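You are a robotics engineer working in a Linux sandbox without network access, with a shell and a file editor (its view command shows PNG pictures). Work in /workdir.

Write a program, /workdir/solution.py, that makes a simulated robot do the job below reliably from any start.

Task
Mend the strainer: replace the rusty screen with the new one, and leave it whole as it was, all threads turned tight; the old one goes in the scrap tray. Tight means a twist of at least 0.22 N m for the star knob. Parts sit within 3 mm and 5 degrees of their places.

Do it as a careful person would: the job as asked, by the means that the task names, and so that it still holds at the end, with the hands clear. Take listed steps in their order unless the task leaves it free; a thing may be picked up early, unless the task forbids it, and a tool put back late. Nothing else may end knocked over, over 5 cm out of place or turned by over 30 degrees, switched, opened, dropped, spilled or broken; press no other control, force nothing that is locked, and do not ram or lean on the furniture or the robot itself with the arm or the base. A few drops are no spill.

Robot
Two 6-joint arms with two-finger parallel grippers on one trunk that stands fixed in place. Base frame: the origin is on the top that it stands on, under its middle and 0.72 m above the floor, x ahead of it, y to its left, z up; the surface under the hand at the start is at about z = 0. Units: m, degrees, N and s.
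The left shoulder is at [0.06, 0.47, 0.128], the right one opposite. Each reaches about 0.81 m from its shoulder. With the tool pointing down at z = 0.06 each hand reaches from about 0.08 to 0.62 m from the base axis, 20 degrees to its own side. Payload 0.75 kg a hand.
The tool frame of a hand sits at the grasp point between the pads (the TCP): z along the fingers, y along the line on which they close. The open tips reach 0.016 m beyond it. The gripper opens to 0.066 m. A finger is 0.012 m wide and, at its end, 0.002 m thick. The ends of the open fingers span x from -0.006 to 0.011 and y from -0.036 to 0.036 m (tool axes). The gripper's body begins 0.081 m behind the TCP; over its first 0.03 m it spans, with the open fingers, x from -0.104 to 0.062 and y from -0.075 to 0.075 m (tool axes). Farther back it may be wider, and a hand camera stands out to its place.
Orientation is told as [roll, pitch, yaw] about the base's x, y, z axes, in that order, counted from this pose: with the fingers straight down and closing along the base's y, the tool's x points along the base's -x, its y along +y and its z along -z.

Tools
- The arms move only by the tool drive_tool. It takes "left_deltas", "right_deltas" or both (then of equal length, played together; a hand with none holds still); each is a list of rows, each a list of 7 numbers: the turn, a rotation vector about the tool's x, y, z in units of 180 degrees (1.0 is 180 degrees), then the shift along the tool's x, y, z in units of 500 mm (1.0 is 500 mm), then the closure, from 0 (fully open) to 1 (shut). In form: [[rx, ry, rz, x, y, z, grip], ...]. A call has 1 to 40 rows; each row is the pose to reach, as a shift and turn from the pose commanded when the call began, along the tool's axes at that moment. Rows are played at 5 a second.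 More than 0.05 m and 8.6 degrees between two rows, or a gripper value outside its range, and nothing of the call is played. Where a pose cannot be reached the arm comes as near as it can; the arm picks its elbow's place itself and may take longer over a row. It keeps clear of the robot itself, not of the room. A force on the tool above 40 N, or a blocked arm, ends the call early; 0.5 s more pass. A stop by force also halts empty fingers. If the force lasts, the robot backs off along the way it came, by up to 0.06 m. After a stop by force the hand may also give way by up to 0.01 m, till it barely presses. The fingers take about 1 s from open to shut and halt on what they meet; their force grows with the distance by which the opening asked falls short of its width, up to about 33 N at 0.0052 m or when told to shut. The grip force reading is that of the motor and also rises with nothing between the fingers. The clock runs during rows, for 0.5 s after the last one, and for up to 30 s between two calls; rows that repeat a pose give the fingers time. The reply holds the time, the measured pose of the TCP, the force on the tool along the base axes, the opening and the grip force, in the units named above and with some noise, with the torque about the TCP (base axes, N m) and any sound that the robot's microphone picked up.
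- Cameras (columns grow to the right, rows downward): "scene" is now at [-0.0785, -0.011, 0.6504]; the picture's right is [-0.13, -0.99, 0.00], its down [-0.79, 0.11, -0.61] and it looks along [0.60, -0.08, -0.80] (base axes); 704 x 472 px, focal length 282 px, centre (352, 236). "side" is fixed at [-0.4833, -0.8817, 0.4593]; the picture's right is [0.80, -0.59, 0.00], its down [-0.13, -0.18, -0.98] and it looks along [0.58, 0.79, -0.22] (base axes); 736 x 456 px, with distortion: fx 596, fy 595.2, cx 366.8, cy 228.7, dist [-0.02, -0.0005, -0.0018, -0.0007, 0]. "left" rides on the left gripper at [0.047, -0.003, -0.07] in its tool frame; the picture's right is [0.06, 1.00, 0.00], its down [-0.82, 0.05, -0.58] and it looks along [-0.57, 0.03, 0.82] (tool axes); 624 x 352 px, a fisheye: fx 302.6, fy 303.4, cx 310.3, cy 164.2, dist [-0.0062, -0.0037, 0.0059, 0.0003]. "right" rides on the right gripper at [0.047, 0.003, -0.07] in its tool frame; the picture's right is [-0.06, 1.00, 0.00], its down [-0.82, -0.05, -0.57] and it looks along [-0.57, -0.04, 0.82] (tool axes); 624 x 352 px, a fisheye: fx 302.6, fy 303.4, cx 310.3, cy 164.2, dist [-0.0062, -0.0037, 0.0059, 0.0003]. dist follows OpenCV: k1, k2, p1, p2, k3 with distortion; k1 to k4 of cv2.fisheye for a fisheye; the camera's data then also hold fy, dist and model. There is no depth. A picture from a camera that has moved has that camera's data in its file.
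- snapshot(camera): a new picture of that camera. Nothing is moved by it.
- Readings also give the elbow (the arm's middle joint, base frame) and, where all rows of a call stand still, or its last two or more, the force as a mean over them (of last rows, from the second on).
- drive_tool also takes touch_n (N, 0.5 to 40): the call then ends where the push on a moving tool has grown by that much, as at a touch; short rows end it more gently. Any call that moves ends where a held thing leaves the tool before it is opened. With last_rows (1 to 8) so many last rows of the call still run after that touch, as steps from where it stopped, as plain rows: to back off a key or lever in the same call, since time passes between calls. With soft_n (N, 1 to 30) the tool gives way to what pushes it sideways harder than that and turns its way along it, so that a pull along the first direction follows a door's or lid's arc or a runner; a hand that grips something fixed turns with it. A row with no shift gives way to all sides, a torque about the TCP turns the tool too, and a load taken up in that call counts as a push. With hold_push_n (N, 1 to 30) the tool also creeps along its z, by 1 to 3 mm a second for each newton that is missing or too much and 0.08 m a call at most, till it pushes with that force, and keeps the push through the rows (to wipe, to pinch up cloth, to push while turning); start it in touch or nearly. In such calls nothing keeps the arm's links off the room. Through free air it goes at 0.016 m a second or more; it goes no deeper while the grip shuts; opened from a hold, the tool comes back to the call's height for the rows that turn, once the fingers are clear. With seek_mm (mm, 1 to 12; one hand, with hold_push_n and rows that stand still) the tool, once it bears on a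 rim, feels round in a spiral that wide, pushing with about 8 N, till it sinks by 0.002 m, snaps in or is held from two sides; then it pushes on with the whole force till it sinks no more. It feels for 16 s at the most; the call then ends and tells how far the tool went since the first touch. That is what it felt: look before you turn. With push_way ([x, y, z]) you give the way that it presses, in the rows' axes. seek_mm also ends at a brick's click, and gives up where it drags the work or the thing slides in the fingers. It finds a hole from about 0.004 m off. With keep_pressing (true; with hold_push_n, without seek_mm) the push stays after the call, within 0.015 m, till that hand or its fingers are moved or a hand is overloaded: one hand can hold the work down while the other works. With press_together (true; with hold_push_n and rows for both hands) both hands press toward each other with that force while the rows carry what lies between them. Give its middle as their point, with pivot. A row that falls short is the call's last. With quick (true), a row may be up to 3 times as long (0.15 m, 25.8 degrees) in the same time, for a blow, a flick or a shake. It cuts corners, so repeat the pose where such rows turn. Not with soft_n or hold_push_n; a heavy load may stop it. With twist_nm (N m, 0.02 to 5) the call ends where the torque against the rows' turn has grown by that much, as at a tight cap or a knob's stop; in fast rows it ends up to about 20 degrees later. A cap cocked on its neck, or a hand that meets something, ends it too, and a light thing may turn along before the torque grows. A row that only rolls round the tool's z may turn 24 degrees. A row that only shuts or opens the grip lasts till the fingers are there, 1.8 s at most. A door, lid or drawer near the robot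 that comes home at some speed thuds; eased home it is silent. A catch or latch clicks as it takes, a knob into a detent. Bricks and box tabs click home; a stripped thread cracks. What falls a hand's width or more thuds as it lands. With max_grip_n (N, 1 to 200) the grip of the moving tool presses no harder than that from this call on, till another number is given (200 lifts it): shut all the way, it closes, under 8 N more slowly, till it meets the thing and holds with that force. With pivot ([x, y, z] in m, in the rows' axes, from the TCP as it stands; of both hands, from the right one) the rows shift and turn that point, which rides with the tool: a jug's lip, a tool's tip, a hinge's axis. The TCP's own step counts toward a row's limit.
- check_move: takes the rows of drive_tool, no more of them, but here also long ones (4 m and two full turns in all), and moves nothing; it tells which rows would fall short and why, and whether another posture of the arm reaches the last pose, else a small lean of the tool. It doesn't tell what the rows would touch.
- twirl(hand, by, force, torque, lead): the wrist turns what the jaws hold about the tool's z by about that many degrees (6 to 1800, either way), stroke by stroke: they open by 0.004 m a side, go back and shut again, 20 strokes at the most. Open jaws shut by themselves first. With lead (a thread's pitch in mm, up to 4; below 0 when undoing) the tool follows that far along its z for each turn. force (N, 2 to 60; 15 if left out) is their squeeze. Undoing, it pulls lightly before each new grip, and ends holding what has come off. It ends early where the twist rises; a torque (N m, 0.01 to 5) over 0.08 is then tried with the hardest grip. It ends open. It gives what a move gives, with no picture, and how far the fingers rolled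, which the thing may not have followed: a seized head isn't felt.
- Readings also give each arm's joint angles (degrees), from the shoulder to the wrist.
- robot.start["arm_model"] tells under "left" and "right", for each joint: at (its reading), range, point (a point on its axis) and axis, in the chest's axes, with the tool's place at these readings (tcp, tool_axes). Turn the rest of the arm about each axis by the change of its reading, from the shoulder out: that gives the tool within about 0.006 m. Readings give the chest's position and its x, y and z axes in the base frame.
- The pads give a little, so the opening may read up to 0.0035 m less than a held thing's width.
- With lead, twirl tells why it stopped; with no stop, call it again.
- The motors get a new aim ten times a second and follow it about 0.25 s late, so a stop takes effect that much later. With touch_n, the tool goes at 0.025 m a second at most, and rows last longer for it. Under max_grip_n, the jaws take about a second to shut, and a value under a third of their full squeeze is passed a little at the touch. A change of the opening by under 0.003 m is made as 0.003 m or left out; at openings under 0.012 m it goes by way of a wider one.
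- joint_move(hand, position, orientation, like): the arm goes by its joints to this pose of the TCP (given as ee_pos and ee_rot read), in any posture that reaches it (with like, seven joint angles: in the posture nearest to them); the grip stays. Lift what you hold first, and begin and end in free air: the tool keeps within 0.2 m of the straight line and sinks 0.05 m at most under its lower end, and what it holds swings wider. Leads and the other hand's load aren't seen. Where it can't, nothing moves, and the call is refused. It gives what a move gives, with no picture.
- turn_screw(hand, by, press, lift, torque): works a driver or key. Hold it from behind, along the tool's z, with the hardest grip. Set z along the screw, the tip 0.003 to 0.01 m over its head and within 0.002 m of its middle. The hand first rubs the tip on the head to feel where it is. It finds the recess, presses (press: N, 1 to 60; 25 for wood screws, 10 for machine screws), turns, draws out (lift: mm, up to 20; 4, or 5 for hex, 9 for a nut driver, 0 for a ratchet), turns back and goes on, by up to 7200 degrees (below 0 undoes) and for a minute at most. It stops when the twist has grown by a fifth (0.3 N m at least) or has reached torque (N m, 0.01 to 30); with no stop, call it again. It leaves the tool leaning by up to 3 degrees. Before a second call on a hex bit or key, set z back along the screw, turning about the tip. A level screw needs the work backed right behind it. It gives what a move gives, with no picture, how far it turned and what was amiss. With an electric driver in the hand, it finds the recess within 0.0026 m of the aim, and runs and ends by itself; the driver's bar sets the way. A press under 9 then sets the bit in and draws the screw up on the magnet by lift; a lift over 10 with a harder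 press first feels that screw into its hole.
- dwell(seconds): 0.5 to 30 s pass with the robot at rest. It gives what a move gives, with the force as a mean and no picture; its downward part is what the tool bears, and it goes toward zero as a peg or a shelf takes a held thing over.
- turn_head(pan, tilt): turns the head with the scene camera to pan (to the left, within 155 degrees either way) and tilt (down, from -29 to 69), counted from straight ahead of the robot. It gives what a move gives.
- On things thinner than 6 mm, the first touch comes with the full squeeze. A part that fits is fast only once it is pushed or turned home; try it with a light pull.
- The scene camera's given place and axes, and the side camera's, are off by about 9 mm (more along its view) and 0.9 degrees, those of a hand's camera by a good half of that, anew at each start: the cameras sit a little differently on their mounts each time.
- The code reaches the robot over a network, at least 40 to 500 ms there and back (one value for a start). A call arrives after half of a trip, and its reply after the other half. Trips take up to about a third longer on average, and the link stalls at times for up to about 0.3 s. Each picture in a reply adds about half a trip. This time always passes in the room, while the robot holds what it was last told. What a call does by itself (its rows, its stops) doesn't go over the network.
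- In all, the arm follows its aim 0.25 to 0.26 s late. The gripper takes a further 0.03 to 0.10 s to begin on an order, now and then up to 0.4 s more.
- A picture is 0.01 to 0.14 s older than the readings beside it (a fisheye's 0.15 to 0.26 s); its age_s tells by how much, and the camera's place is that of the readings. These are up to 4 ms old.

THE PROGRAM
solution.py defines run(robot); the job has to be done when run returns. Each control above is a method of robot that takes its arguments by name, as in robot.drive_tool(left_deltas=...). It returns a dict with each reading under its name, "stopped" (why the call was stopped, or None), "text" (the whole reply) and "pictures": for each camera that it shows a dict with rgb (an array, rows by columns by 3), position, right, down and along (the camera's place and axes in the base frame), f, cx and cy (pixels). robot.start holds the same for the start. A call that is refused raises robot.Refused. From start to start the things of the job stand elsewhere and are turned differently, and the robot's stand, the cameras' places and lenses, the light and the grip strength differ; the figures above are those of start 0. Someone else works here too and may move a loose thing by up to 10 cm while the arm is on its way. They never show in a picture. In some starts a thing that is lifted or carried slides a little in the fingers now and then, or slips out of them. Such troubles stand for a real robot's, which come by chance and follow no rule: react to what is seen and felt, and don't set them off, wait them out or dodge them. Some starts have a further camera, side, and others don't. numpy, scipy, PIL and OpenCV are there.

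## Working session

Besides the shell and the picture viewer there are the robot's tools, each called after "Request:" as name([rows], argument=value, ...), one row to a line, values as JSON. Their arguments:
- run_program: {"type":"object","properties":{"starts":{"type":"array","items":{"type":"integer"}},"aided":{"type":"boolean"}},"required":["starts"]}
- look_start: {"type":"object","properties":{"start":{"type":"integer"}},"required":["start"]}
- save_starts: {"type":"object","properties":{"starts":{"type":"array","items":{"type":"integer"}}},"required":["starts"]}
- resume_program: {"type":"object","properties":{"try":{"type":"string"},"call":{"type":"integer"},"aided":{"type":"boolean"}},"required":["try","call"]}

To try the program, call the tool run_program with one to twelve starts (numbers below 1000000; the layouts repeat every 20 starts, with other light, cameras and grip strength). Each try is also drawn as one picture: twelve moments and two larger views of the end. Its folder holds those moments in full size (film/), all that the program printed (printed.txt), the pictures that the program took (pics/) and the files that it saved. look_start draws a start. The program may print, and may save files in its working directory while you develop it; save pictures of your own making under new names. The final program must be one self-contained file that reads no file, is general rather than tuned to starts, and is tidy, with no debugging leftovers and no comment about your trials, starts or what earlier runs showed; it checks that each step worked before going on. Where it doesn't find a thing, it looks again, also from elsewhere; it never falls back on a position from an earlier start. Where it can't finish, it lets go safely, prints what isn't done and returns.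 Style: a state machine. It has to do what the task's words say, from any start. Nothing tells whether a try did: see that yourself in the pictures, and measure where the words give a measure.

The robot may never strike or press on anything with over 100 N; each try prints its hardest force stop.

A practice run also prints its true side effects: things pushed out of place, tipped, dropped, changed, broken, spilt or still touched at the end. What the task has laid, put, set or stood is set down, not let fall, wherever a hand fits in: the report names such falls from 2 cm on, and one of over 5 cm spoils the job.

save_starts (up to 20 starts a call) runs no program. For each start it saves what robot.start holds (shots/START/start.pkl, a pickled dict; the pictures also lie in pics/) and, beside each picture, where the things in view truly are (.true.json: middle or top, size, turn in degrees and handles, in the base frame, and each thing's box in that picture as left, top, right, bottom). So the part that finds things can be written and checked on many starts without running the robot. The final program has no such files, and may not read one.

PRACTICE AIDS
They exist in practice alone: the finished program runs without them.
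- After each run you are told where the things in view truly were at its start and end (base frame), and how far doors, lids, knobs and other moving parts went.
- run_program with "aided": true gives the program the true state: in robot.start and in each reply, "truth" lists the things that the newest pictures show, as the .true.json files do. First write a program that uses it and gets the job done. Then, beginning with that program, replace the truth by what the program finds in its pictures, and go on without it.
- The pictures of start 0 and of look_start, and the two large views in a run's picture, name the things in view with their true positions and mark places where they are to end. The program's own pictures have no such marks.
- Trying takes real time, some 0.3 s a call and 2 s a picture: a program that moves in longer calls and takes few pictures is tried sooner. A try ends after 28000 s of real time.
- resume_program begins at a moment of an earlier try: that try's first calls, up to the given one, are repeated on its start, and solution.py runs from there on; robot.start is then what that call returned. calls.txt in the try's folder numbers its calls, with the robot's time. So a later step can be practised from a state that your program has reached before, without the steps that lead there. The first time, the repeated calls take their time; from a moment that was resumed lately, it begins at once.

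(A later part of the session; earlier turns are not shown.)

```bash
cd /workdir; cat src/d_vision*
```

```text
# ---------------------------------------------------------------- pictures

HUE_OF_LOOK = np.array([0, 0.3, -0.45, -0.45, 0, 0, 0, 0, 0])
LIGHT_OF_LOOK = np.array([0, 0, 0, -1, -1, -2, 1, 0, 0])


class View:
    """A picture with its lens and its camera's pose."""

    def __init__(self, picture, camera):
        self.camera, self.rgb = camera, picture["rgb"]
        self.focal = np.array([picture["f"], picture.get("fy", picture["f"])])
        self.centre = np.array([picture["cx"], picture["cy"]])
        self.fisheye = np.r_[picture["dist"][::-1], 1] if picture.get("model") == "fisheye" else None
        self.blocked = np.zeros(self.rgb.shape[:2], np.uint8)
        image = cv2.GaussianBlur(self.rgb.astype(np.float32), (0, 0), 0.6) + 3
        lit = image[::4, ::4].reshape(-1, 3)
        lit = lit[(lit[:, 1] >= np.percentile(lit[:, 1], 45)) & (lit[:, 2] >= 0.85 * lit[:, 0])]
        self.image = image / np.median(lit / lit[:, 1:2], axis=0).astype(np.float32)

    def project(self, points, camera=None):
        camera = self.camera if camera is None else camera
        local = (np.asarray(points) - camera[:3, 3]) @ camera[:3, :3]
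        if self.fisheye is None:
            return self.centre + self.focal * local[..., :2] / np.maximum(local[..., 2:], 1e-3)
        radius = norm(local[..., :2], axis=-1, keepdims=True) + 1e-12
        angle = np.arctan2(radius, local[..., 2:])
        return self.centre + self.focal * local[..., :2] / radius * angle * np.polyval(self.fisheye, angle ** 2)

    def rays(self, pixels):
        flat = (np.asarray(pixels, float) - self.centre) / self.focal
        radius = norm(flat, axis=-1, keepdims=True) + 1e-12
        angle = np.arctan(radius)
        if self.fisheye is not None:
            for _ in range(5):
                angle = radius / np.polyval(self.fisheye, angle ** 2)
        return np.concatenate([flat / radius * np.sin(angle), np.cos(angle)], -1) @ self.camera[:3, :3].T

    def at_height(self, pixels, height):
        rays, eye = self.rays(pixels), self.camera[:3, 3]
        return eye + rays * (height - eye[2]) / np.minimum(rays[..., 2:], -1e-3)

    def shows(self, pixels, margin=4):
        rows, columns = self.blocked.shape
        inside = ((pixels > margin) & (pixels < np.array([columns, rows]) - 1 - margin)).all(-1)
        index = np.where(inside[..., None], pixels, 0).round().astype(int)
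        return inside & (self.blocked[index[..., 1], index[..., 0]] == 0)

    def sample(self, pixels):
        pixels = pixels.astype(np.float32)
        return cv2.remap(self.image, pixels[..., 0], pixels[..., 1], cv2.INTER_LINEAR,
                         borderMode=cv2.BORDER_REPLICATE)

    def block_fingers(self, tool, width):
        for side in (-1, 1):
            for hull in ([(-1.5, 0, 16.3), (9, 0, 16.3), (9, 2.3, 16.3), (-27, 7, -58), (16, 18, -18), (16, 0, -18)],
                         [(-27, 7, -58), (16, 0, -18), (24, 0, -45), (28, 45, -30), (-20, 80, -60), (18, 45, -15)]):
                corners = np.array([(x, side * (width / 2 / MM + y), z) for x, y, z in hull]) * MM
                dense = np.vstack([line(a, b, 8)[0] for i, a in enumerate(corners) for b in corners[:i]] + [corners])
                pixels = self.project(apply(tool, dense)).round().astype(np.int32)
                cv2.fillConvexPoly(self.blocked, cv2.convexHull(pixels), 1)
        self.blocked = cv2.dilate(self.blocked, np.ones((7, 7), np.uint8))

    def normals(self, points, directions):
        pixels = self.project(points)
        along = self.project(points + 1e-4 * directions) - pixels
        return pixels, along[:, ::-1] * [-1, 1] / (norm(along, axis=1, keepdims=True) + 1e-12)

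    def outline(self, target, scene, room=2.0, only_shown=True):
        """The target's edge points that can be seen between two different looks, each some pixels wide."""
        eye, scene = self.camera[:3, 3], target + scene
        points, directions = edge_samples(target, eye)
        keep = np.flatnonzero(self.shows(self.project(points)) | (not only_shown))
        distance = norm(points[keep] - eye, axis=1)
        keep = keep[cast(scene, eye, (points[keep] - eye) / distance[:, None])[0] > distance - MM]
        points = points[keep]
        pixels, normals = self.normals(points, directions[keep])
        probes = pixels + np.array([-room, -0.15, 0.15, room])[:, None, None] * normals
        a, b, c, d = cast(scene, eye, self.rays(probes.reshape(-1, 2)))[1].reshape(4, -1)
        keep = (a == b) & (c == d) & (b != c) & (b != VAGUE) & (c != VAGUE)
        return points[keep], pixels[keep], normals[keep], b[keep], c[keep]

    def find_edges(self, pixels, normals, before, after, reach):
        """How far along each normal the look turns from before to after, and where it does at all."""
        side = 4
        steps, rows = np.arange(-reach - 2, reach + 2.01, 0.5), np.arange(len(pixels))
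        colour = self.sample(pixels[:, None] + steps[:, None] * normals[:, None])
        light, hue = colour[..., 0] + colour[..., 2], hue_of(colour)
        first, second = HUE_OF_LOOK[before][:, None], HUE_OF_LOOK[after][:, None]
        by_hue, brighter = first != second, np.sign(LIGHT_OF_LOOK[after] - LIGHT_OF_LOOK[before])[:, None]
        signal = np.where(by_hue, (hue - first) / np.where(by_hue, second - first, 1), np.log(light))
        low, high = signal[:, :-2 * side], signal[:, 2 * side:]
        rising = np.where(by_hue, 1, np.where(brighter == 0, np.sign(high - low), brighter))
        misfit = (0.7 * np.maximum(0, low - 0.3) + 0.7 * np.maximum(0, 0.6 - high)
                  + np.maximum(0, -0.4 - low) * (first == 0) + np.maximum(0, high - 1.4) * (second == 0))
        score = np.where(by_hue, np.minimum(high, 1.2) - np.maximum(low, -0.2) - misfit,
                         np.minimum((high - low) * rising, 1))
        steep = np.minimum((signal[:, side + 1:1 - side] - signal[:, side - 1:-1 - side]) * rising, 0.6)
        best = np.argmax(score + 0.5 * steep - 0.25 * np.abs(steps[side:-side]) / reach, axis=1)
        window = rows[:, None], best[:, None] + np.arange(2 * side + 1)
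        hue, light = hue[window], light[window]
        ends = light[:, [0, -1]]
        half_hue = (hue[:, [0, -1]] * ends).sum(1, keepdims=True) / ends.sum(1, keepdims=True)
        level = np.where(by_hue, (hue - half_hue) * np.sign(second - first),
                         (light - ends.mean(1, keepdims=True)) * rising[rows, best][:, None])
        crossing = (level[:, :-1] <= 0) & (level[:, 1:] > 0)
        at = np.argmax(crossing * (10 - np.abs(np.arange(2 * side) - side + 0.5)), axis=1)
        found = crossing[rows, at] & (score[rows, best] > np.where(by_hue[:, 0], 0.3, 0.12))
        share = level[rows, at] / np.where(found, level[rows, at] - level[rows, at + 1], 1)
        return steps[best + at] + 0.5 * share, found

    def hide(self, scene, margin=5):
        """A copy of this view with the solids blocked out."""
        view = copy.copy(self)
        mask = np.zeros_like(self.blocked)
        for piece in scene:
            points = edge_samples([piece], self.camera[:3, 3])[0]
            ahead = points[(points - self.camera[:3, 3]) @ self.camera[:3, 2] > 0.01]
            if len(ahead) > 2:
                cv2.fillConvexPoly(mask, cv2.convexHull(self.project(ahead).round().astype(np.int32)), 1)
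        view.blocked = self.blocked | cv2.dilate(mask, np.ones((margin, margin), np.uint8))
        return view

    def slopes(self, blur):
        """The directions in which light and hue rise; of length 1 at a clear edge and 0 on plain ground."""
        fields = []
        for channel in (np.log(self.image[..., 0] + self.image[..., 2]), hue_of(self.image)):
            slope = np.dstack(np.gradient(cv2.GaussianBlur(channel, (0, 0), blur))[::-1])
            fields.append(slope / np.hypot(norm(slope, axis=2, keepdims=True), 0.035 / blur))
        return (np.dstack(fields) * (self.blocked == 0)[..., None]).astype(np.float32)


def hue_of(colour):
    """Blue against warm, whatever the shading."""
    return (colour[..., 2] - colour[..., 0]) / (colour[..., 2] + colour[..., 0])


class Fit:
    """A pose fitted to edges: what the edges tell of it, and how many of them agree."""

    def __init__(self, where, information=None, agreeing=0, expected=0):
        self.where, self.information = where, np.zeros((6, 6)) if information is None else information
        self.agreeing, self.share = agreeing, agreeing / max(expected, 1)
        self.good = agreeing >= 9 and self.share > 0.45


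def fit_pose(start, edges_at, moved, spread, reaches, prior=None):
    """Fit a pose to the edges in pictures.

    edges_at(pose) gives each view with its outline; moved(view, pose, points, step) gives the pixels
    to which a small step of the pose takes the outline's points. The prior holds with that spread.
    """
    where, prior, result = start, start if prior is None else prior, Fit(start)
    stiffness = np.diag(1 / spread ** 2)
    for reach in reaches:
        rows = [(*view.find_edges(pixels, normals, before, after, reach),
                 jacobian(lambda step: (moved(view, where, points, step) * normals).sum(1), 6)[1])
                for view, (points, pixels, normals, before, after) in edges_at(where) if len(points) >= 6]
        if not rows:
            return Fit(where)
        (offsets, found, slopes), step, scale = joined(rows), np.zeros(6), reach / 2
        for _ in range(3):
            weights = found / (1 + ((offsets - slopes @ step) / scale) ** 2) / max(0.5, reach / 4) ** 2
            information = slopes.T @ (slopes * weights[:, None])
            step = np.linalg.solve(information + stiffness,
                                   slopes.T @ (weights * offsets) + stiffness @ to_vector(inv(where) @ prior))
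            scale = max(0.4, scale * 0.6)
        where = where @ from_vector(step)
        result = Fit(where, information, int((found & (np.abs(offsets - slopes @ step) < 0.8)).sum()), len(found))
    return result


def camera_moved(view, camera, points, step):
    return view.project(points, camera @ from_vector(step))


def part_moved(view, where, points, step):
    return view.project(apply(where @ from_vector(step) @ inv(where), points))


def fit_camera(view, target, scene, spread, reaches, prior=None):
    def edges_at(camera):
        view.camera = camera
        return [(view, view.outline(target, scene))]

    fit = fit_pose(view.camera, edges_at, camera_moved, spread, reaches, prior)
    view.camera = fit.where
    return fit


def fit_part(views, solids, start, scene, spread, reaches, offset=EYE):
    def edges_at(where):
        return [(view, view.outline(placed(solids, where @ offset), scene)) for view in views]

    return fit_pose(start, edges_at, part_moved, spread, reaches)


def fit_mount(view, width, told):
    """The hand camera's pose in the tool frame, from the outline of the fingers."""
    points, directions = finger_edges(width)

    def edges_at(mount):
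        view.camera = mount
        return [(view, (points, *view.normals(points, directions),
                        np.full(len(points), DARK), np.full(len(points), GREY)))]

    guesses = np.stack(np.meshgrid(*(np.arange(-r, r + 0.1, s) for r, s in ((11, 1), (11, 1), (22, 2)))), -1)
    guesses = guesses.reshape(-1, 3) * MM
    view.camera = told
    normals = view.normals(points, directions)[1]
    pixels = view.project(points[::2] - (guesses @ told[:3, :3].T)[:, None])
    inside, outside = (view.sample(pixels + s * normals[::2]).max(2) for s in (-3, 3))
    table = np.percentile(view.image[..., 1], 75)
    start = told @ shift(*guesses[np.argmax(np.clip((outside - inside) / table, -0.1, 0.4).mean(1))])
    return fit_pose(start, edges_at, camera_moved, sigmas(0.5, 6), (6, 4, 3, 2, 2), told)


def likeness(view, field, target, shifts, scene=()):
    """How well the target's outline follows the picture's slopes after each of these shifts, up to 1."""
    points, _, normals, before, after = view.outline(target, list(scene), 0.3, bool(scene))
    if len(points) < 12:
        return np.zeros(len(shifts))
    keep = slice(None, None, 1 + len(points) // 120)
    points, normals, before, after = points[keep], normals[keep], before[keep], after[keep]
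    pixels = view.project(points + shifts[:, None]).astype(np.float32)
    seen = cv2.remap(field, pixels[..., 0], pixels[..., 1], cv2.INTER_LINEAR)
    bluer = np.sign(HUE_OF_LOOK[after] - HUE_OF_LOOK[before])
    sign = np.where(bluer != 0, bluer, np.sign(LIGHT_OF_LOOK[after] - LIGHT_OF_LOOK[before]))
    slope = np.where(bluer[:, None] != 0, seen[..., 2:], seen[..., :2])
    across = slope[..., 0] * normals[:, 0] + slope[..., 1] * normals[:, 1]
    along = slope[..., 0] * normals[:, 1] - slope[..., 1] * normals[:, 0]
    return (np.where(sign == 0, np.abs(across), across * sign) - 0.5 * np.abs(along)).mean(1)


def search(views, looks, postures, centre, radius, blur):
    """Slide a thing about on a level round a centre; looks(pose) gives its solids. Views may disagree a little.

    Gives the likeness and the pose of the best matches, the best first.
    """
    fields, matches = [view.slopes(blur) for view in views], []
    distance = norm(views[0].camera[:3, 3] - centre)
    tile, step = min(0.2 * distance, 2 * radius), 1.2 * blur * distance / views[0].focal[0]
    axis = np.arange(-tile / 2, (tile + step) / 2, step)
    shifts = np.stack(np.meshgrid(axis, axis, [0.0]), -1).reshape(-1, 3)
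    slack = np.ones([1 + 2 * round(2 * MM / step) * (len(views) > 1)] * 2, np.uint8)
    for middle in centre + disc(radius + 0.35 * tile, tile):
        if views[0].shows(views[0].project(middle + disc(tile, tile / 2)), 0).any():
            for posture in postures:
                where = shift(*middle) @ posture
                scores = [likeness(view, field, looks(where), shifts).reshape(len(axis), -1)
                          for view, field in zip(views, fields)]
                scores = np.mean([0.8 * cv2.dilate(score, slack) + 0.2 * score for score in scores], axis=0)
                matches.append((scores.max(), shift(*shifts[scores.argmax()]) @ where))
    return sorted(matches, key=lambda match: -match[0])


def hue_match(view, scene, search):
    """The shift in pixels at which the scene's blue and warm surfaces best match the picture, and how well."""
    rows, columns = view.blocked.shape
    grid = np.stack(np.meshgrid(np.arange(1.5, columns - 2, 4), np.arange(1.5, rows - 2, 4)), -1)
    look = cast(scene, view.camera[:3, 3], view.rays(grid.reshape(-1, 2)))[1].reshape(grid.shape[:2])
    model = np.sign(HUE_OF_LOOK[look]).astype(np.float32)
    hue = hue_of(view.image)
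    seen = (np.clip((hue - 0.12) / 0.1, 0, 1) - np.clip((-hue - 0.2) / 0.15, 0, 1)) * (view.blocked == 0)
    seen = cv2.resize(seen.astype(np.float32), model.shape[::-1], interpolation=cv2.INTER_AREA)
    pad = search // 4
    score = cv2.matchTemplate(cv2.copyMakeBorder(seen, pad, pad, pad, pad, cv2.BORDER_CONSTANT), model, cv2.TM_CCORR)
    _, best, _, at = cv2.minMaxLoc(score)
    return 4.0 * (np.array(at) - pad), best / max(1.0, np.abs(model).sum())


def aim_roughly(view, scene, landmark, search):
    """Turn a view's camera so that the scene falls roughly where the picture has it."""
    pixel = view.project(landmark)
    expected, seen = view.rays(pixel), view.rays(pixel + hue_match(view, scene, search)[0])
    view.camera = pose(Rotation.from_rotvec(np.cross(seen, expected)).as_matrix() @ view.camera[:3, :3],
                       view.camera[:3, 3])
```

```bash
cd /workdir; cat src/e_arm*
```

```text
# ---------------------------------------------------------------- the arms

OPEN_WIDTH = 0.066
JOINTS = [0, 1, 3, 4, 5, 6]
EASY_JOINTS = np.radians([(-170, -100, 20, -110, 20, -170), (170, 68, 156, 110, 120, 170)])
DEAD_BAND = np.radians([0.14, 1.1, 0.3, 0.08, 0.2, 0.15])
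MOST_SAG = np.radians(4)
RUN_UP = np.radians([0.2, 0.6, 0.6, 0.3, 0.5, 0.3])


class Trouble(Exception):
    """A step has not worked."""


def camera_pose(picture):
    return from_axes([picture["right"], picture["down"], picture["along"]], picture["position"])


class Chain:
    """The kinematics of one arm, as its readings tell them."""

    def __init__(self, start, side):
        model, chest = start["arm_model"][side], from_axes(start["chest axes"], start["chest position"])
        self.zero, self.limits = (np.radians(np.array(model[key])[JOINTS]) for key in ("at", "range"))
        axes = np.array(model["axis"])[JOINTS] @ chest[:3, :3].T
        self.axes, self.pivots = axes / norm(axes, axis=1, keepdims=True), apply(chest, model["point"])[JOINTS]
        self.home = chest @ from_axes(model["tool_axes"], model["tcp"])

    def forward(self, joints):
        """The tool's pose, and the place and axis of each joint."""
        where, pivots, axes = EYE, np.zeros((6, 3)), np.zeros((6, 3))
        for i, rotation in enumerate(Rotation.from_rotvec(self.axes * (joints - self.zero)[:, None]).as_matrix()):
            pivots[i], axes[i] = apply(where, self.pivots[i]), where[:3, :3] @ self.axes[i]
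            where = where @ pose(rotation, self.pivots[i] - rotation @ self.pivots[i])
        return where @ self.home, pivots, axes

    def allows(self, joints):
        return ((joints > self.limits[:, 0] + 0.03) & (joints < self.limits[:, 1] - 0.03)).all()

    def inverse(self, target, joints):
        """The joints that reach a pose, starting from the given ones, or None."""
        for _ in range(30):
            where, pivots, axes = self.forward(joints)
            error = np.r_[target[:3, 3] - where[:3, 3],
                          Rotation.from_matrix(target[:3, :3] @ where[:3, :3].T).as_rotvec()]
            if np.abs(error).max() < 1e-5:
                return joints
            slopes = np.vstack([np.cross(axes, where[:3, 3] - pivots).T, axes.T])
            step = np.linalg.solve(slopes.T @ slopes + 1e-6 * np.eye(6), slopes.T @ error)
            joints = joints + step * min(1.0, 0.4 / np.abs(step).max())
        return None


class Arm:
    """One arm, moved in the strainer's frame.

    Its true pose differs from its readings by joint offsets, the place of its base and the mount of its
    camera. These are fitted to every picture that it takes of the strainer.
    """

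    SPREAD = np.r_[np.radians([1, 1, 1.5, 3, 3, 3]), sigmas([0.2, 0.2, 2], [15, 15, 4]), sigmas(0.5, 6)]

    def __init__(self, robot, side):
        self.robot, self.side, self.chain = robot, side, Chain(robot.start, side)
        self.base_guess, self.errors, self.nudge, self.sightings = EYE, np.zeros(18), EYE, []
        self.closure, self.mount_fit = 0.0, None
        self.finger_pictures = [robot.start["pictures"][side]["rgb"].max(2)]
        self.read(robot.start)
        self.command, self.sag = self.read_pose, np.zeros(6)
        self.told_mount = inv(self.read_pose) @ camera_pose(robot.start["pictures"][side])

    def read(self, reply):
        self.reply, self.width = reply, reply[f"{self.side}_width"]
        self.force, self.twist = reply[f"{self.side}_ft_force"], reply[f"{self.side}_torque"][2]
        rotation = Rotation.from_euler("xyz", reply[f"{self.side}_ee_rot"], degrees=True).as_matrix()
        self.read_pose = pose(rotation @ POINTING_DOWN, reply[f"{self.side}_ee_pos"])
        self.joints = np.radians(np.array(reply[f"{self.side}_joint angles"])[JOINTS])
        self.take_pose(self.read_pose)
        return reply

    def take_pose(self, read_pose):
        joints = self.chain.inverse(read_pose, self.joints)
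        self.joints = self.joints if joints is None else joints

    # -- calibration

    def base(self, errors):
        return self.base_guess @ from_vector(errors[6:12])

    def model_tool(self, joints, errors):
        return self.base(errors) @ self.chain.forward(joints + errors[:6])[0]

    def model_mount(self, errors):
        return self.told_mount @ from_vector(errors[12:])

    @property
    def tool(self):
        return self.nudge @ self.model_tool(self.joints, self.errors)

    @property
    def mount(self):
        return self.model_mount(self.errors)

    def joints_for(self, target, seed):
        joints = self.chain.inverse(inv(self.nudge @ self.base(self.errors)) @ target, seed + self.errors[:6])
        return None if joints is None else joints - self.errors[:6]

    def posture(self, target):
        """The joints for a pose anywhere in reach, with the elbow and the wrist off their ends, or None."""
        joints = self.joints_for(target, self.joints)
        if joints is not None and joints[4] < 0:
            joints = self.joints_for(target, joints * [1, 1, 1, 1, -1, 1] + [0, 0, 0, np.pi, 0, np.pi])
        if joints is None:
            return None
        joints = wrap(joints, 2 * np.pi)
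        return joints if (np.clip(joints, *EASY_JOINTS) == joints).all() else None

    def calibrate(self):
        def whitener(fit, noise):
            covariance = inv(fit.information + 1e-3 * np.eye(6)) * 4 + np.diag(noise ** 2)
            return np.linalg.cholesky(inv(covariance)).T

        seen = [(joints, inv(fit.where), whitener(fit, sigmas(0.05, 0.25))) for joints, fit in self.sightings[-24:]]
        mounted = whitener(self.mount_fit, sigmas(0.02, 0.05))

        def misfit(step):
            errors = self.errors + step
            mount = self.model_mount(errors)
            return np.concatenate([errors / self.SPREAD, mounted @ to_vector(inv(self.mount_fit.where) @ mount)] + [
                white @ to_vector(back @ self.model_tool(joints, errors) @ mount) for joints, back, white in seen])

        for _ in range(3 if len(seen) < 4 else 1):
            residuals, slopes = jacobian(misfit, 18)
            self.errors = self.errors - np.linalg.lstsq(slopes, residuals, rcond=None)[0]

    def picture(self):
        picture = self.robot.snapshot(camera=self.side)["pictures"][self.side]
        self.take_pose(camera_pose(picture) @ inv(self.told_mount))
        if len(self.finger_pictures) < 5 and abs(self.width - OPEN_WIDTH) < MM:
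            self.finger_pictures.append(picture["rgb"].max(2))
            brightest = np.dstack([np.max(self.finger_pictures, axis=0)] * 3)
            self.mount_fit = fit_mount(View({**picture, "rgb": brightest}, EYE), self.width, self.told_mount)
            self.calibrate()
        view = View(picture, self.tool @ self.mount)
        view.block_fingers(self.tool, self.width)
        return view

    def sight(self, view, target, scene):
        """Correct the arm's pose by the strainer in a view. False where too little of it is seen."""
        expected = view.camera
        if len(self.sightings) < 2:
            aim_roughly(view, target + scene, [0, 0, 0.04], 64)
            fit = fit_camera(view, target, scene, sigmas(4, 15), (16, 12, 12, 8, 8, 6, 4, 3, 2, 2), expected)
        else:
            fit = fit_camera(view, target, scene, sigmas(1, 3), (8, 5, 3, 2, 2))
        if fit.agreeing < 30 or fit.share < 0.6:
            view.camera = expected
            return False
        self.sightings.append((self.joints, fit))
        self.calibrate()
        modelled = self.model_tool(self.joints, self.errors) @ self.mount
        stiffness = np.diag(1 / sigmas(0.15, 0.6) ** 2)
        step = np.linalg.solve(fit.information + stiffness, fit.information @ to_vector(inv(modelled) @ fit.where))
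        view.camera = modelled @ from_vector(step)
        self.nudge = view.camera @ inv(modelled)
        return True

    # -- motion

    def plan(self, targets, stride):
        """The joints along straight lines through the targets."""
        path, here = [self.joints], self.tool
        for target in targets:
            change = to_vector(inv(here) @ target)
            count = int(np.ceil(max(norm(change[3:]) / stride, np.degrees(norm(change[:3])) / 7, 1e-6)))
            for i in range(1, count + 1):
                joints = self.joints_for(between(here, target, i / count), path[-1])
                if joints is None or not self.chain.allows(joints):
                    raise Trouble(f"the {self.side} arm cannot reach")
                path.append(joints)
            here = target
        return path[1:]

    def drive(self, poses, **options):
        """Command these poses in turn, given as the readings tell them."""
        rows, previous = [], self.command
        for wanted in poses:
            change = to_vector(inv(previous) @ wanted)
            rolls = norm(np.delete(change, 2)) < 1e-6
            count = int(max(norm(change[3:]) / 0.045, np.degrees(norm(change[:3])) / (23 if rolls else 8.3))) + 1
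            rows += [between(previous, wanted, i / count) for i in range(1, count + 1)]
            previous = wanted
        for first in range(0, len(rows), 40):
            deltas = [[*map(float, to_vector(inv(self.command) @ row) / np.repeat([np.pi, 0.5], 3)), self.closure]
                      for row in rows[first:first + 40]]
            self.read(self.robot.drive_tool(**{f"{self.side}_deltas": deltas}, **options))
            if self.reply["stopped"]:
                self.command = self.read_pose
                return False
            self.command = rows[first:first + 40][-1]
        return True

    @property
    def commanded(self):
        return self.chain.inverse(self.command, self.joints)

    def play(self, path, **options):
        return self.drive([self.chain.forward(joints)[0] for joints in path], **options)

    def follow(self, path, **options):
        """Run through joint positions, leading each joint by its friction."""
        rows, previous = [], self.joints
        lead = np.clip((self.commanded - self.joints - self.sag) / DEAD_BAND, -1, 1)
        for joints in path:
            lead = np.clip(lead + (joints - previous) / np.radians(0.06), -1, 1)
            rows.append(joints + self.sag + lead * DEAD_BAND)
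            previous = joints
        return self.play(rows + rows[-1:], **options)

    def travel(self, path):
        """Run through free air, and learn how far each joint hangs off its command."""
        if not self.follow(path):
            raise Trouble(f"the {self.side} arm was stopped: {self.reply['stopped']}")
        shortfall = np.clip(path[-1] - self.joints, -DEAD_BAND - 0.005, DEAD_BAND + 0.005)
        self.sag = np.clip(self.sag + 0.5 * shortfall, -MOST_SAG, MOST_SAG)

    def move(self, *targets, stride=0.03):
        self.travel(self.plan(targets, stride))

    def off(self, target, point=EYE):
        """How far a point that rides with the tool is from where the target pose has it."""
        return (self.tool @ point - target @ point)[:3, 3]

    def settle(self, target, within, point=EYE, tries=12):
        """Come to rest on a pose in free air. Every joint backs off and arrives from the same side each time."""
        goal = self.joints_for(target, self.joints)
        way = np.where(self.joints_for(raised(target, -MM), goal) - goal < -2e-4, -1.0, 1.0)
        aim, back = goal + self.sag + way * DEAD_BAND, way * (2 * DEAD_BAND + RUN_UP)
        ease = way * DEAD_BAND * [1, 0, 0, 1, 0, 1]
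        for attempt in range(tries):
            if not self.play([aim - share * back for share in (1, 1, 0.3, 0.15, 0.05, 0, 0)] + [aim - ease]):
                raise Trouble(f"the {self.side} arm was stopped: {self.reply['stopped']}")
            off = self.off(target, point)
            if norm(off[:2]) < within * (1 + attempt / tries) and abs(off[2]) < 2 * MM:
                break
            aim = aim + (goal - self.joints) * (0.9 if attempt < 2 else 0.5)
        if norm(off) > 5 * MM:
            raise Trouble(f"the {self.side} hand does not get to its place")
        self.sag = aim - goal - way * DEAD_BAND

    def nudge_by(self, steps, **options):
        """Shift and turn the command along the tool's own axes."""
        return self.drive([self.command @ step for step in steps], **options)

    def set_opening(self, width):
        """Open or shut the fingers, and wait until they are there or squeeze something."""
        self.closure = float(np.clip(1 - width / OPEN_WIDTH, 0, 1))
        for _ in range(4):
            before = self.width
            self.nudge_by([EYE] * (2 if width else 4))
            squeezing = self.reply[f"{self.side}_gripper_force"] > 20 or abs(self.width - before) < 0.3 * MM
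            if abs(self.width - width) < 2 * MM or (width == 0 and squeezing):
                return
        if abs(self.width - width) > 8 * MM:
            raise Trouble(f"the {self.side} fingers do not open")
```

```bash
cd /workdir; cat src/f_bench*
```

```text
# ---------------------------------------------------------------- the bench

ON_A_LEVEL = sigmas([0.2, 0.2, 5], [5, 5, 0.4])
ANYHOW = sigmas(5, 5)
PAD = 0.01
ALOFT = 0.012
FINGER_ENDS = [(-0.002, 0, 0.016), (0.009, 0, 0.016)]
TILTS = (0, -12, 12, -24, 24, -40, 40)
LIKELY, SURE, PLAIN = 0.7, 1.0, 1.4


class Thing:
    """Something on the bench: how it looks, the room that it takes, and its pose while that is known."""

    def __init__(self, name, solids, hull, yaws, likeness_needed, blur=1.8):
        self.name, self.hull, self.blur, self.period = name, hull, blur, 180
        self.place, self.last_seen = None, np.zeros(3)
        self.points = edge_samples(placed(hull), np.ones(3))[0]
        self.height, self.radius = self.points[:, 2].max(), norm(self.points[:, :2], axis=1).max()
        self.solids = self.marks = self.tipped_solids = solids
        self.standing, self.lying, self.likeness_needed = [turn("z", yaw) for yaw in yaws], [], likeness_needed

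    def solids_in(self, where):
        return self.solids if lean(where) < 20 else self.tipped_solids

    def looks(self, where):
        return placed(self.solids_in(where), where)

    def middle(self, where):
        return apply(where, [0, 0, self.height / 2])

    def foot(self, where):
        """The point under the thing's middle that is level with its lowest point."""
        return np.r_[self.middle(where)[:2], apply(where, self.points)[:, 2].min()]

    def turned_back(self, where):
        """Of the upright poses that look like this one, that which is turned most nearly as the thing's place."""
        turns = round((heading(self.place) - heading(where)) / self.period) if lean(where) < 20 else 0
        return where @ turn("z", turns * self.period)


def distinct(thing, poses, distance, degrees):
    """These poses without those that lie near to, and turned like, an earlier one."""
    kept = []
    for where in poses:
        if all(norm(thing.middle(where) - thing.middle(other)) > distance or lean(inv(other) @ where) > degrees
               for other in kept):
            kept.append(where)
    return kept


class Part(Thing):
    """A part of the strainer. Upright, it is gripped along its x axis, and again after each turn by its period."""

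    def fitted(self, seat, entry, grip_height, width, period=15, upright=(0,)):
        self.seat, self.entry, self.grip_height, self.width, self.period = seat, entry, grip_height, width, period
        self.place, self.seated, self.upright, self.rests = seat, True, upright, upright
        self.opening, self.yaw_taken, self.vain_attempts = min(width + 0.02, OPEN_WIDTH), None, 0
        return self

    def may_lie(self, solids, yaws_by_lean):
        """Tell in which other ways the part can come to rest, and how it looks then."""
        self.rests += tuple(yaws_by_lean)
        postures = [turn("z", yaw) @ turn("x", slope) @ turn("z", 30)
                    for slope, yaws in yaws_by_lean.items() for yaw in yaws]
        self.tipped_solids, self.lying = solids, [shift(*-self.foot(posture)) @ posture for posture in postures]
        return self

    def askew(self):
        """Postures about the part's middle that lean every way in which it can lodge on the strainer."""
        oblong = self.period == 180
        steepest = 45 if oblong else 90 if 180 in self.upright else min(max(self.rests), 120)
        return [turn("z", yaw) @ turn("x", slope) @ shift(z=-self.height / 2) for slope in range(0, steepest + 1, 15)
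                for yaw in np.linspace(0, 360, 60 if oblong else 1 + int(20 * np.sin(np.radians(slope))), False)]

    @property
    def stands(self):
        return lean(self.place) < 20 and self.place[2, 3] < 2.8 * MM

    @property
    def over_seat(self):
        return lean(self.place) < 20 and norm((self.place - self.seat)[:2, 3]) < 0.015

    def grasps(self, place):
        """Tool poses round the part in a pose, with the fingers closing on a level and ending above its foot."""
        axis, height = place[:3, 2], self.grip_height - PAD
        if lean(place) > 20:
            height = min(height, self.height / 2 + 0.005)
        if abs(axis[2]) > 0.9:
            yaws = heading(place) + np.arange(90, 450, self.period)
        else:
            yaws = np.degrees(np.arctan2(axis[1], axis[0])) + np.array([0, 180])
        tools = [above(apply(place, [0, 0, height]), yaw) @ turn("y", tilt) @ shift(z=-PAD)
                 for yaw in yaws for tilt in TILTS]
        lowest = max(0, self.foot(place)[2]) + 3 * MM
        return [raised(tool, max(0, lowest - apply(tool, FINGER_ENDS)[:, 2].min())) for tool in tools]

    def slant(self, place, tool):
        """By about how many degrees a grasp differs from one straight over the part's top."""
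        return 4 * round(min(abs(180 - lean(inv(tool) @ place) - rest) for rest in self.upright) / 4)

    def as_taken(self, tools, place):
        """Sort tool poses: first those that hold the part as it was held on leaving its seat."""
        return sorted(tools, key=lambda tool: self.yaw_taken is not None
                      and abs(wrap(heading(tool) - heading(place) - self.yaw_taken)) > 8)

    def turned(self, place):
        return [place @ turn("z", yaw) for yaw in range(0, 360, 180 if self.period == 180 else 15)]


class Knob(Part):
    """A star knob. Its turns are counted in degrees from the thread's start."""

    PITCH, THREAD = 0.00125, 2160

    def __init__(self, name, y):
        hull = [Tube(10.5, 0, 8, VAGUE, density=12), Tube(17, 8, 22.9, VAGUE, density=12)]
        super().__init__(name, KNOB, hull, range(0, 60, 5), 0.35)
        self.fitted(shift(0, y, 0.107), 0.013, 0.0235, 0.031, 60)
        self.may_lie(KNOB, {53: range(0, 360, 15), 90: range(0, 360, 15), 180: range(0, 60, 10)})
        self.marks, self.turns, self.tight = KNOB_RING, self.THREAD, True

    @property
    def on_thread(self):
        return raised(self.seat, self.PITCH * (self.THREAD - np.clip(self.turns, 0, self.THREAD)) / 360)

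    def grasp_on_thread(self, yaw):
        return above(apply(self.on_thread, [0, 0, self.grip_height]), yaw)


def screen(name, standing, lying, likeness_needed, blur):
    part = Part(name, standing, [Tube(17.8, 0, 67, VAGUE, density=12)], [0], likeness_needed, blur)
    return part.fitted(shift(z=0.016), 0.04, 0.066, 0.0342, upright=(0, 180)).may_lie(lying, {90: range(0, 180, 10)})


class Bench:
    """All that is known of the bench, in the strainer's frame."""

    def __init__(self):
        self.base, self.overview = EYE, None
        self.knobs = [Knob("left star knob", STUD_Y), Knob("right star knob", -STUD_Y)]
        self.bar = Part("clamp bar", BAR, BAR_HULL, range(0, 180, 5), 0.5)
        self.bar.fitted(shift(z=0.093), 0.027, 0.019, 0.0246, 180)
        self.cover = Part("cover", COVER, COVER_HULL, [0], 0.45)
        self.cover.fitted(shift(z=0.056), 0.027, 0.034, 0.0463).may_lie(COVER, {108: range(0, 360, 15)})
        self.old_screen = screen("rusty screen", RUSTY_SCREEN, RUSTY_SCREEN_LYING, 0.45, 1.8)
        self.new_screen = screen("new screen", NEW_SCREEN, NEW_SCREEN_LYING, 0.22, 0.8)
        self.new_screen.place, self.new_screen.seated = None, False
        self.tray = Thing("scrap tray", TRAY, TRAY_HULL, range(0, 180, 10), 0.4)
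        self.leaflet = Thing("leaflet", LEAFLET, LEAFLET_HULL, range(-45, 46, 3), 0.35)
        self.things = [*self.knobs, self.bar, self.cover, self.old_screen, self.new_screen, self.tray, self.leaflet]

    def surroundings(self, *without):
        return placed(ROBOT_FOOT, self.base) + [
            piece for thing in self.things if thing.place is not None and thing not in without
            for piece in placed(thing.hull, thing.place)]

    def scene(self, *without):
        return placed(BODY) + self.surroundings(*without)

    def seated(self):
        return [thing for thing in self.things if isinstance(thing, Part) and thing.seated]

    def landmarks(self):
        return placed(BODY) + [piece for knob in self.knobs if knob.tight for piece in placed(KNOB_RING, knob.seat)]

    def clearance(self, points, *without):
        return np.min([solid.distance(apply(inv(where), points)) for solid, where in self.scene(*without)], axis=0)

    def ground(self, thing, point):
        """The point of the table, or of the tray's floor, on which a thing would lie."""
        inside = thing is not self.tray and self.tray.place is not None and (
            abs(apply(inv(self.tray.place), point)[:2]) < (0.06, 0.07)).all()
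        return np.r_[point[:2], TRAY_FLOOR * inside]

    def may_be_at(self, thing, where):
        """False for a pose on the table that is inside something else, or far behind the robot."""
        middle = thing.middle(where)[None]
        return not isinstance(thing, Part) or (
            apply(inv(self.base), middle)[0, 0] > -0.15 and self.clearance(middle, thing)[0] > 0.006)

    def spot(self, view, thing, postures, centre, radius):
        """The rough poses in which a thing seems to lie on the table within a radius, the likeliest first."""
        matches = search([view.hide(self.scene(thing))], thing.looks, postures, centre * [1, 1, 0], radius, thing.blur)
        return distinct(thing, [where for score, where in matches[:200]
                                if score > thing.likeness_needed and self.may_be_at(thing, where)], 0.025, 180)[:3]

    def fit_on_level(self, view, thing, solids, where, spread=ON_A_LEVEL):
        level = shift(*thing.foot(where))
        fit = fit_part([view], solids, level, self.scene(thing), spread, (6, 4, 2, 2), inv(level) @ where)
        fit.where = fit.where @ inv(level) @ where
        return fit

    def track(self, view, thing):
        """The exact pose of a thing on the table that lies about as it is thought to, or None."""
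        foot, upright = thing.foot(thing.place), lean(thing.place) < 20
        postures = thing.standing if upright else [shift(*-foot) @ thing.place]
        score, where = search([view], thing.looks, postures, self.ground(thing, foot), 0.012, min(thing.blur, 1.4))[0]
        fit = self.fit_on_level(view, thing, thing.marks if upright else thing.tipped_solids, thing.turned_back(where))
        return fit.where if score > 0.6 * thing.likeness_needed and (fit.good or not upright) else None

    def rate(self, views, thing, where):
        """Fit a rough pose to each view. Gives how well they show the thing there, up to 2, and the mean pose."""
        fits = [self.fit_on_level(view, thing, thing.solids_in(where), where) for view in views]
        steps = np.array([to_vector(inv(where) @ fit.where) for fit in fits])
        merit = np.mean([fit.share + likeness(view, view.slopes(1.0), thing.looks(fit.where), np.zeros((1, 3)),
                                              self.scene(thing))[0] for view, fit in zip(views, fits)])
        discord = max(0, norm(steps[:, 3:].std(0)) - 2 * MM)
        return merit - 100 * discord, thing.turned_back(where @ from_vector(steps.mean(0)))

    def identify(self, views, thing):
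        """The merit and the pose of the likeliest way in which a thing lies near where it is thought to be."""
        foot, finds = thing.foot(thing.place), [(0, thing.place)]
        if foot[2] > ALOFT:
            for where in self.perches(views, thing):
                fit = fit_part(views, thing.solids_in(where), where, self.scene(thing), ANYHOW, (8, 6, 4, 2, 2))
                if fit.agreeing > 10 * len(views):
                    finds.append(self.rate(views, thing, fit.where))
                if finds[-1][0] > PLAIN and lean(finds[-1][1]) < 5:
                    break
        else:
            matches = search(views, thing.looks, thing.standing + thing.lying, self.ground(thing, foot), 0.016,
                             min(thing.blur, 1.4))
            possible = [where for _, where in matches[:60] if self.may_be_at(thing, where)]
            finds += [self.rate(views, thing, where) for where in distinct(thing, possible, 0.008, 35)[:5]]
        return max(finds, key=itemgetter(0))

    def perches(self, views, part):
        """Yields rough poses of a part on the strainer: on its way out of its seat, and then anyhow."""
        for where in [part.place] + [raised(part.seat, part.entry * share) for share in (0, 1, 0.5)]:
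            if lean(where) < 20:
                yield search(views, part.looks, part.standing, where[:3, 3], 0.002, 1.4)[0][1]
        fields, eye = [view.slopes(2.0) for view in views], views[0].camera[:3, 3]
        for height in (0.1, 0.06):
            matches = search(views[:1], part.looks, part.askew(), np.array([0, 0, height]), 0.06, 2.5)
            finds = []
            for where in distinct(part, [where for _, where in matches[:150]], 0.012, 20)[:25]:
                ray = (part.middle(where) - eye) / norm(part.middle(where) - eye)
                shifts = (np.arange(-0.03, 0.03, 0.002)[:, None, None] * ray + disc(0.003, 0.0015)).reshape(-1, 3)
                scores = sum(likeness(view, field, part.looks(where), shifts) for view, field in zip(views, fields))
                finds.append((scores.max(), shift(*shifts[scores.argmax()]) @ where))
            yield from (where for _, where in sorted(finds, key=lambda find: -find[0])[:4])

    def sits(self, view, part):
        """Whether a view shows a part in its seat."""
        fit = fit_part([view], part.marks, part.seat, self.scene(part), sigmas(0.3, 2), (4, 3, 2, 2))
        return fit.good and norm((fit.where - part.seat)[:3, 3]) < 3 * MM

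    def tray_floor(self, view, load=()):
        """The shares of the tray's floor in a view that are bare red, and that are covered by something rusty."""
        pixels = view.project(apply(self.tray.place, disc(0.045, 0.002) + [0, 0, TRAY_FLOOR]))
        pixels = pixels[view.hide(load).shows(pixels)]
        if len(pixels) < 100:
            return 0.0, 0.0
        colour = view.sample(pixels[None])[0]
        warm, red = hue_of(colour) < -0.25, colour[:, 1] < 0.53 * colour[:, 0]
        return (warm & red).mean(), (warm & ~red).mean()

    def free_spots(self, part, shoulder):
        """Poses on bare table for a part; first those that are roomy, easy to reach and near to its seat."""
        spots = disc(0.42, 0.02)
        spots = spots[abs(norm((spots - shoulder)[:, :2], axis=1) - 0.37) < 0.19]
        busy = norm(self.overview.slopes(1.5).reshape(*self.overview.blocked.shape, 2, 2), axis=3).max(2) > 0.75
        headroom = np.min([self.clearance(spots + [0, 0, height], part) for height in (0.18, 0.26, 0.34)], axis=0)
        awkward = (4 * np.maximum(0, abs(norm((spots - shoulder)[:, :2], axis=1) - 0.37) - 0.09)
                   + 4 * np.maximum(0, 0.14 - headroom) + 1.5 * np.maximum(0, 0.06 - spots[:, 0]))
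        margin, choices = disc(0.02, 0.01)[:, None], []
        for posture in (EYE, turn("z", 90))[:2 if part.period == 180 else 1]:
            points = spots[:, None] + apply(posture, part.points)
            rooms = self.clearance(points.reshape(-1, 3), part).reshape(len(spots), -1).min(1)
            costs = norm(spots - part.seat[:3, 3], axis=1) + awkward + 12 * np.maximum(0, 0.055 - rooms)
            on_top = apply(inv(self.base), points)[..., 0].min(1) > TABLE_STARTS
            for i in np.flatnonzero(on_top & (rooms > 0.015)):
                pixels = self.overview.project(points[i] * [1, 1, 0] + margin).reshape(-1, 2)
                bare = self.overview.shows(pixels).all() and not busy[tuple(pixels.astype(int).T[::-1])].any()
                if bare and not self.ground(part, spots[i])[2]:
                    choices.append((costs[i], shift(*spots[i]) @ posture))
        spread = []
        for _, where in sorted(choices, key=itemgetter(0)):
            if all(np.abs(where - other).max() > 0.03 for other in spread):
                spread.append(where)
        return spread
```

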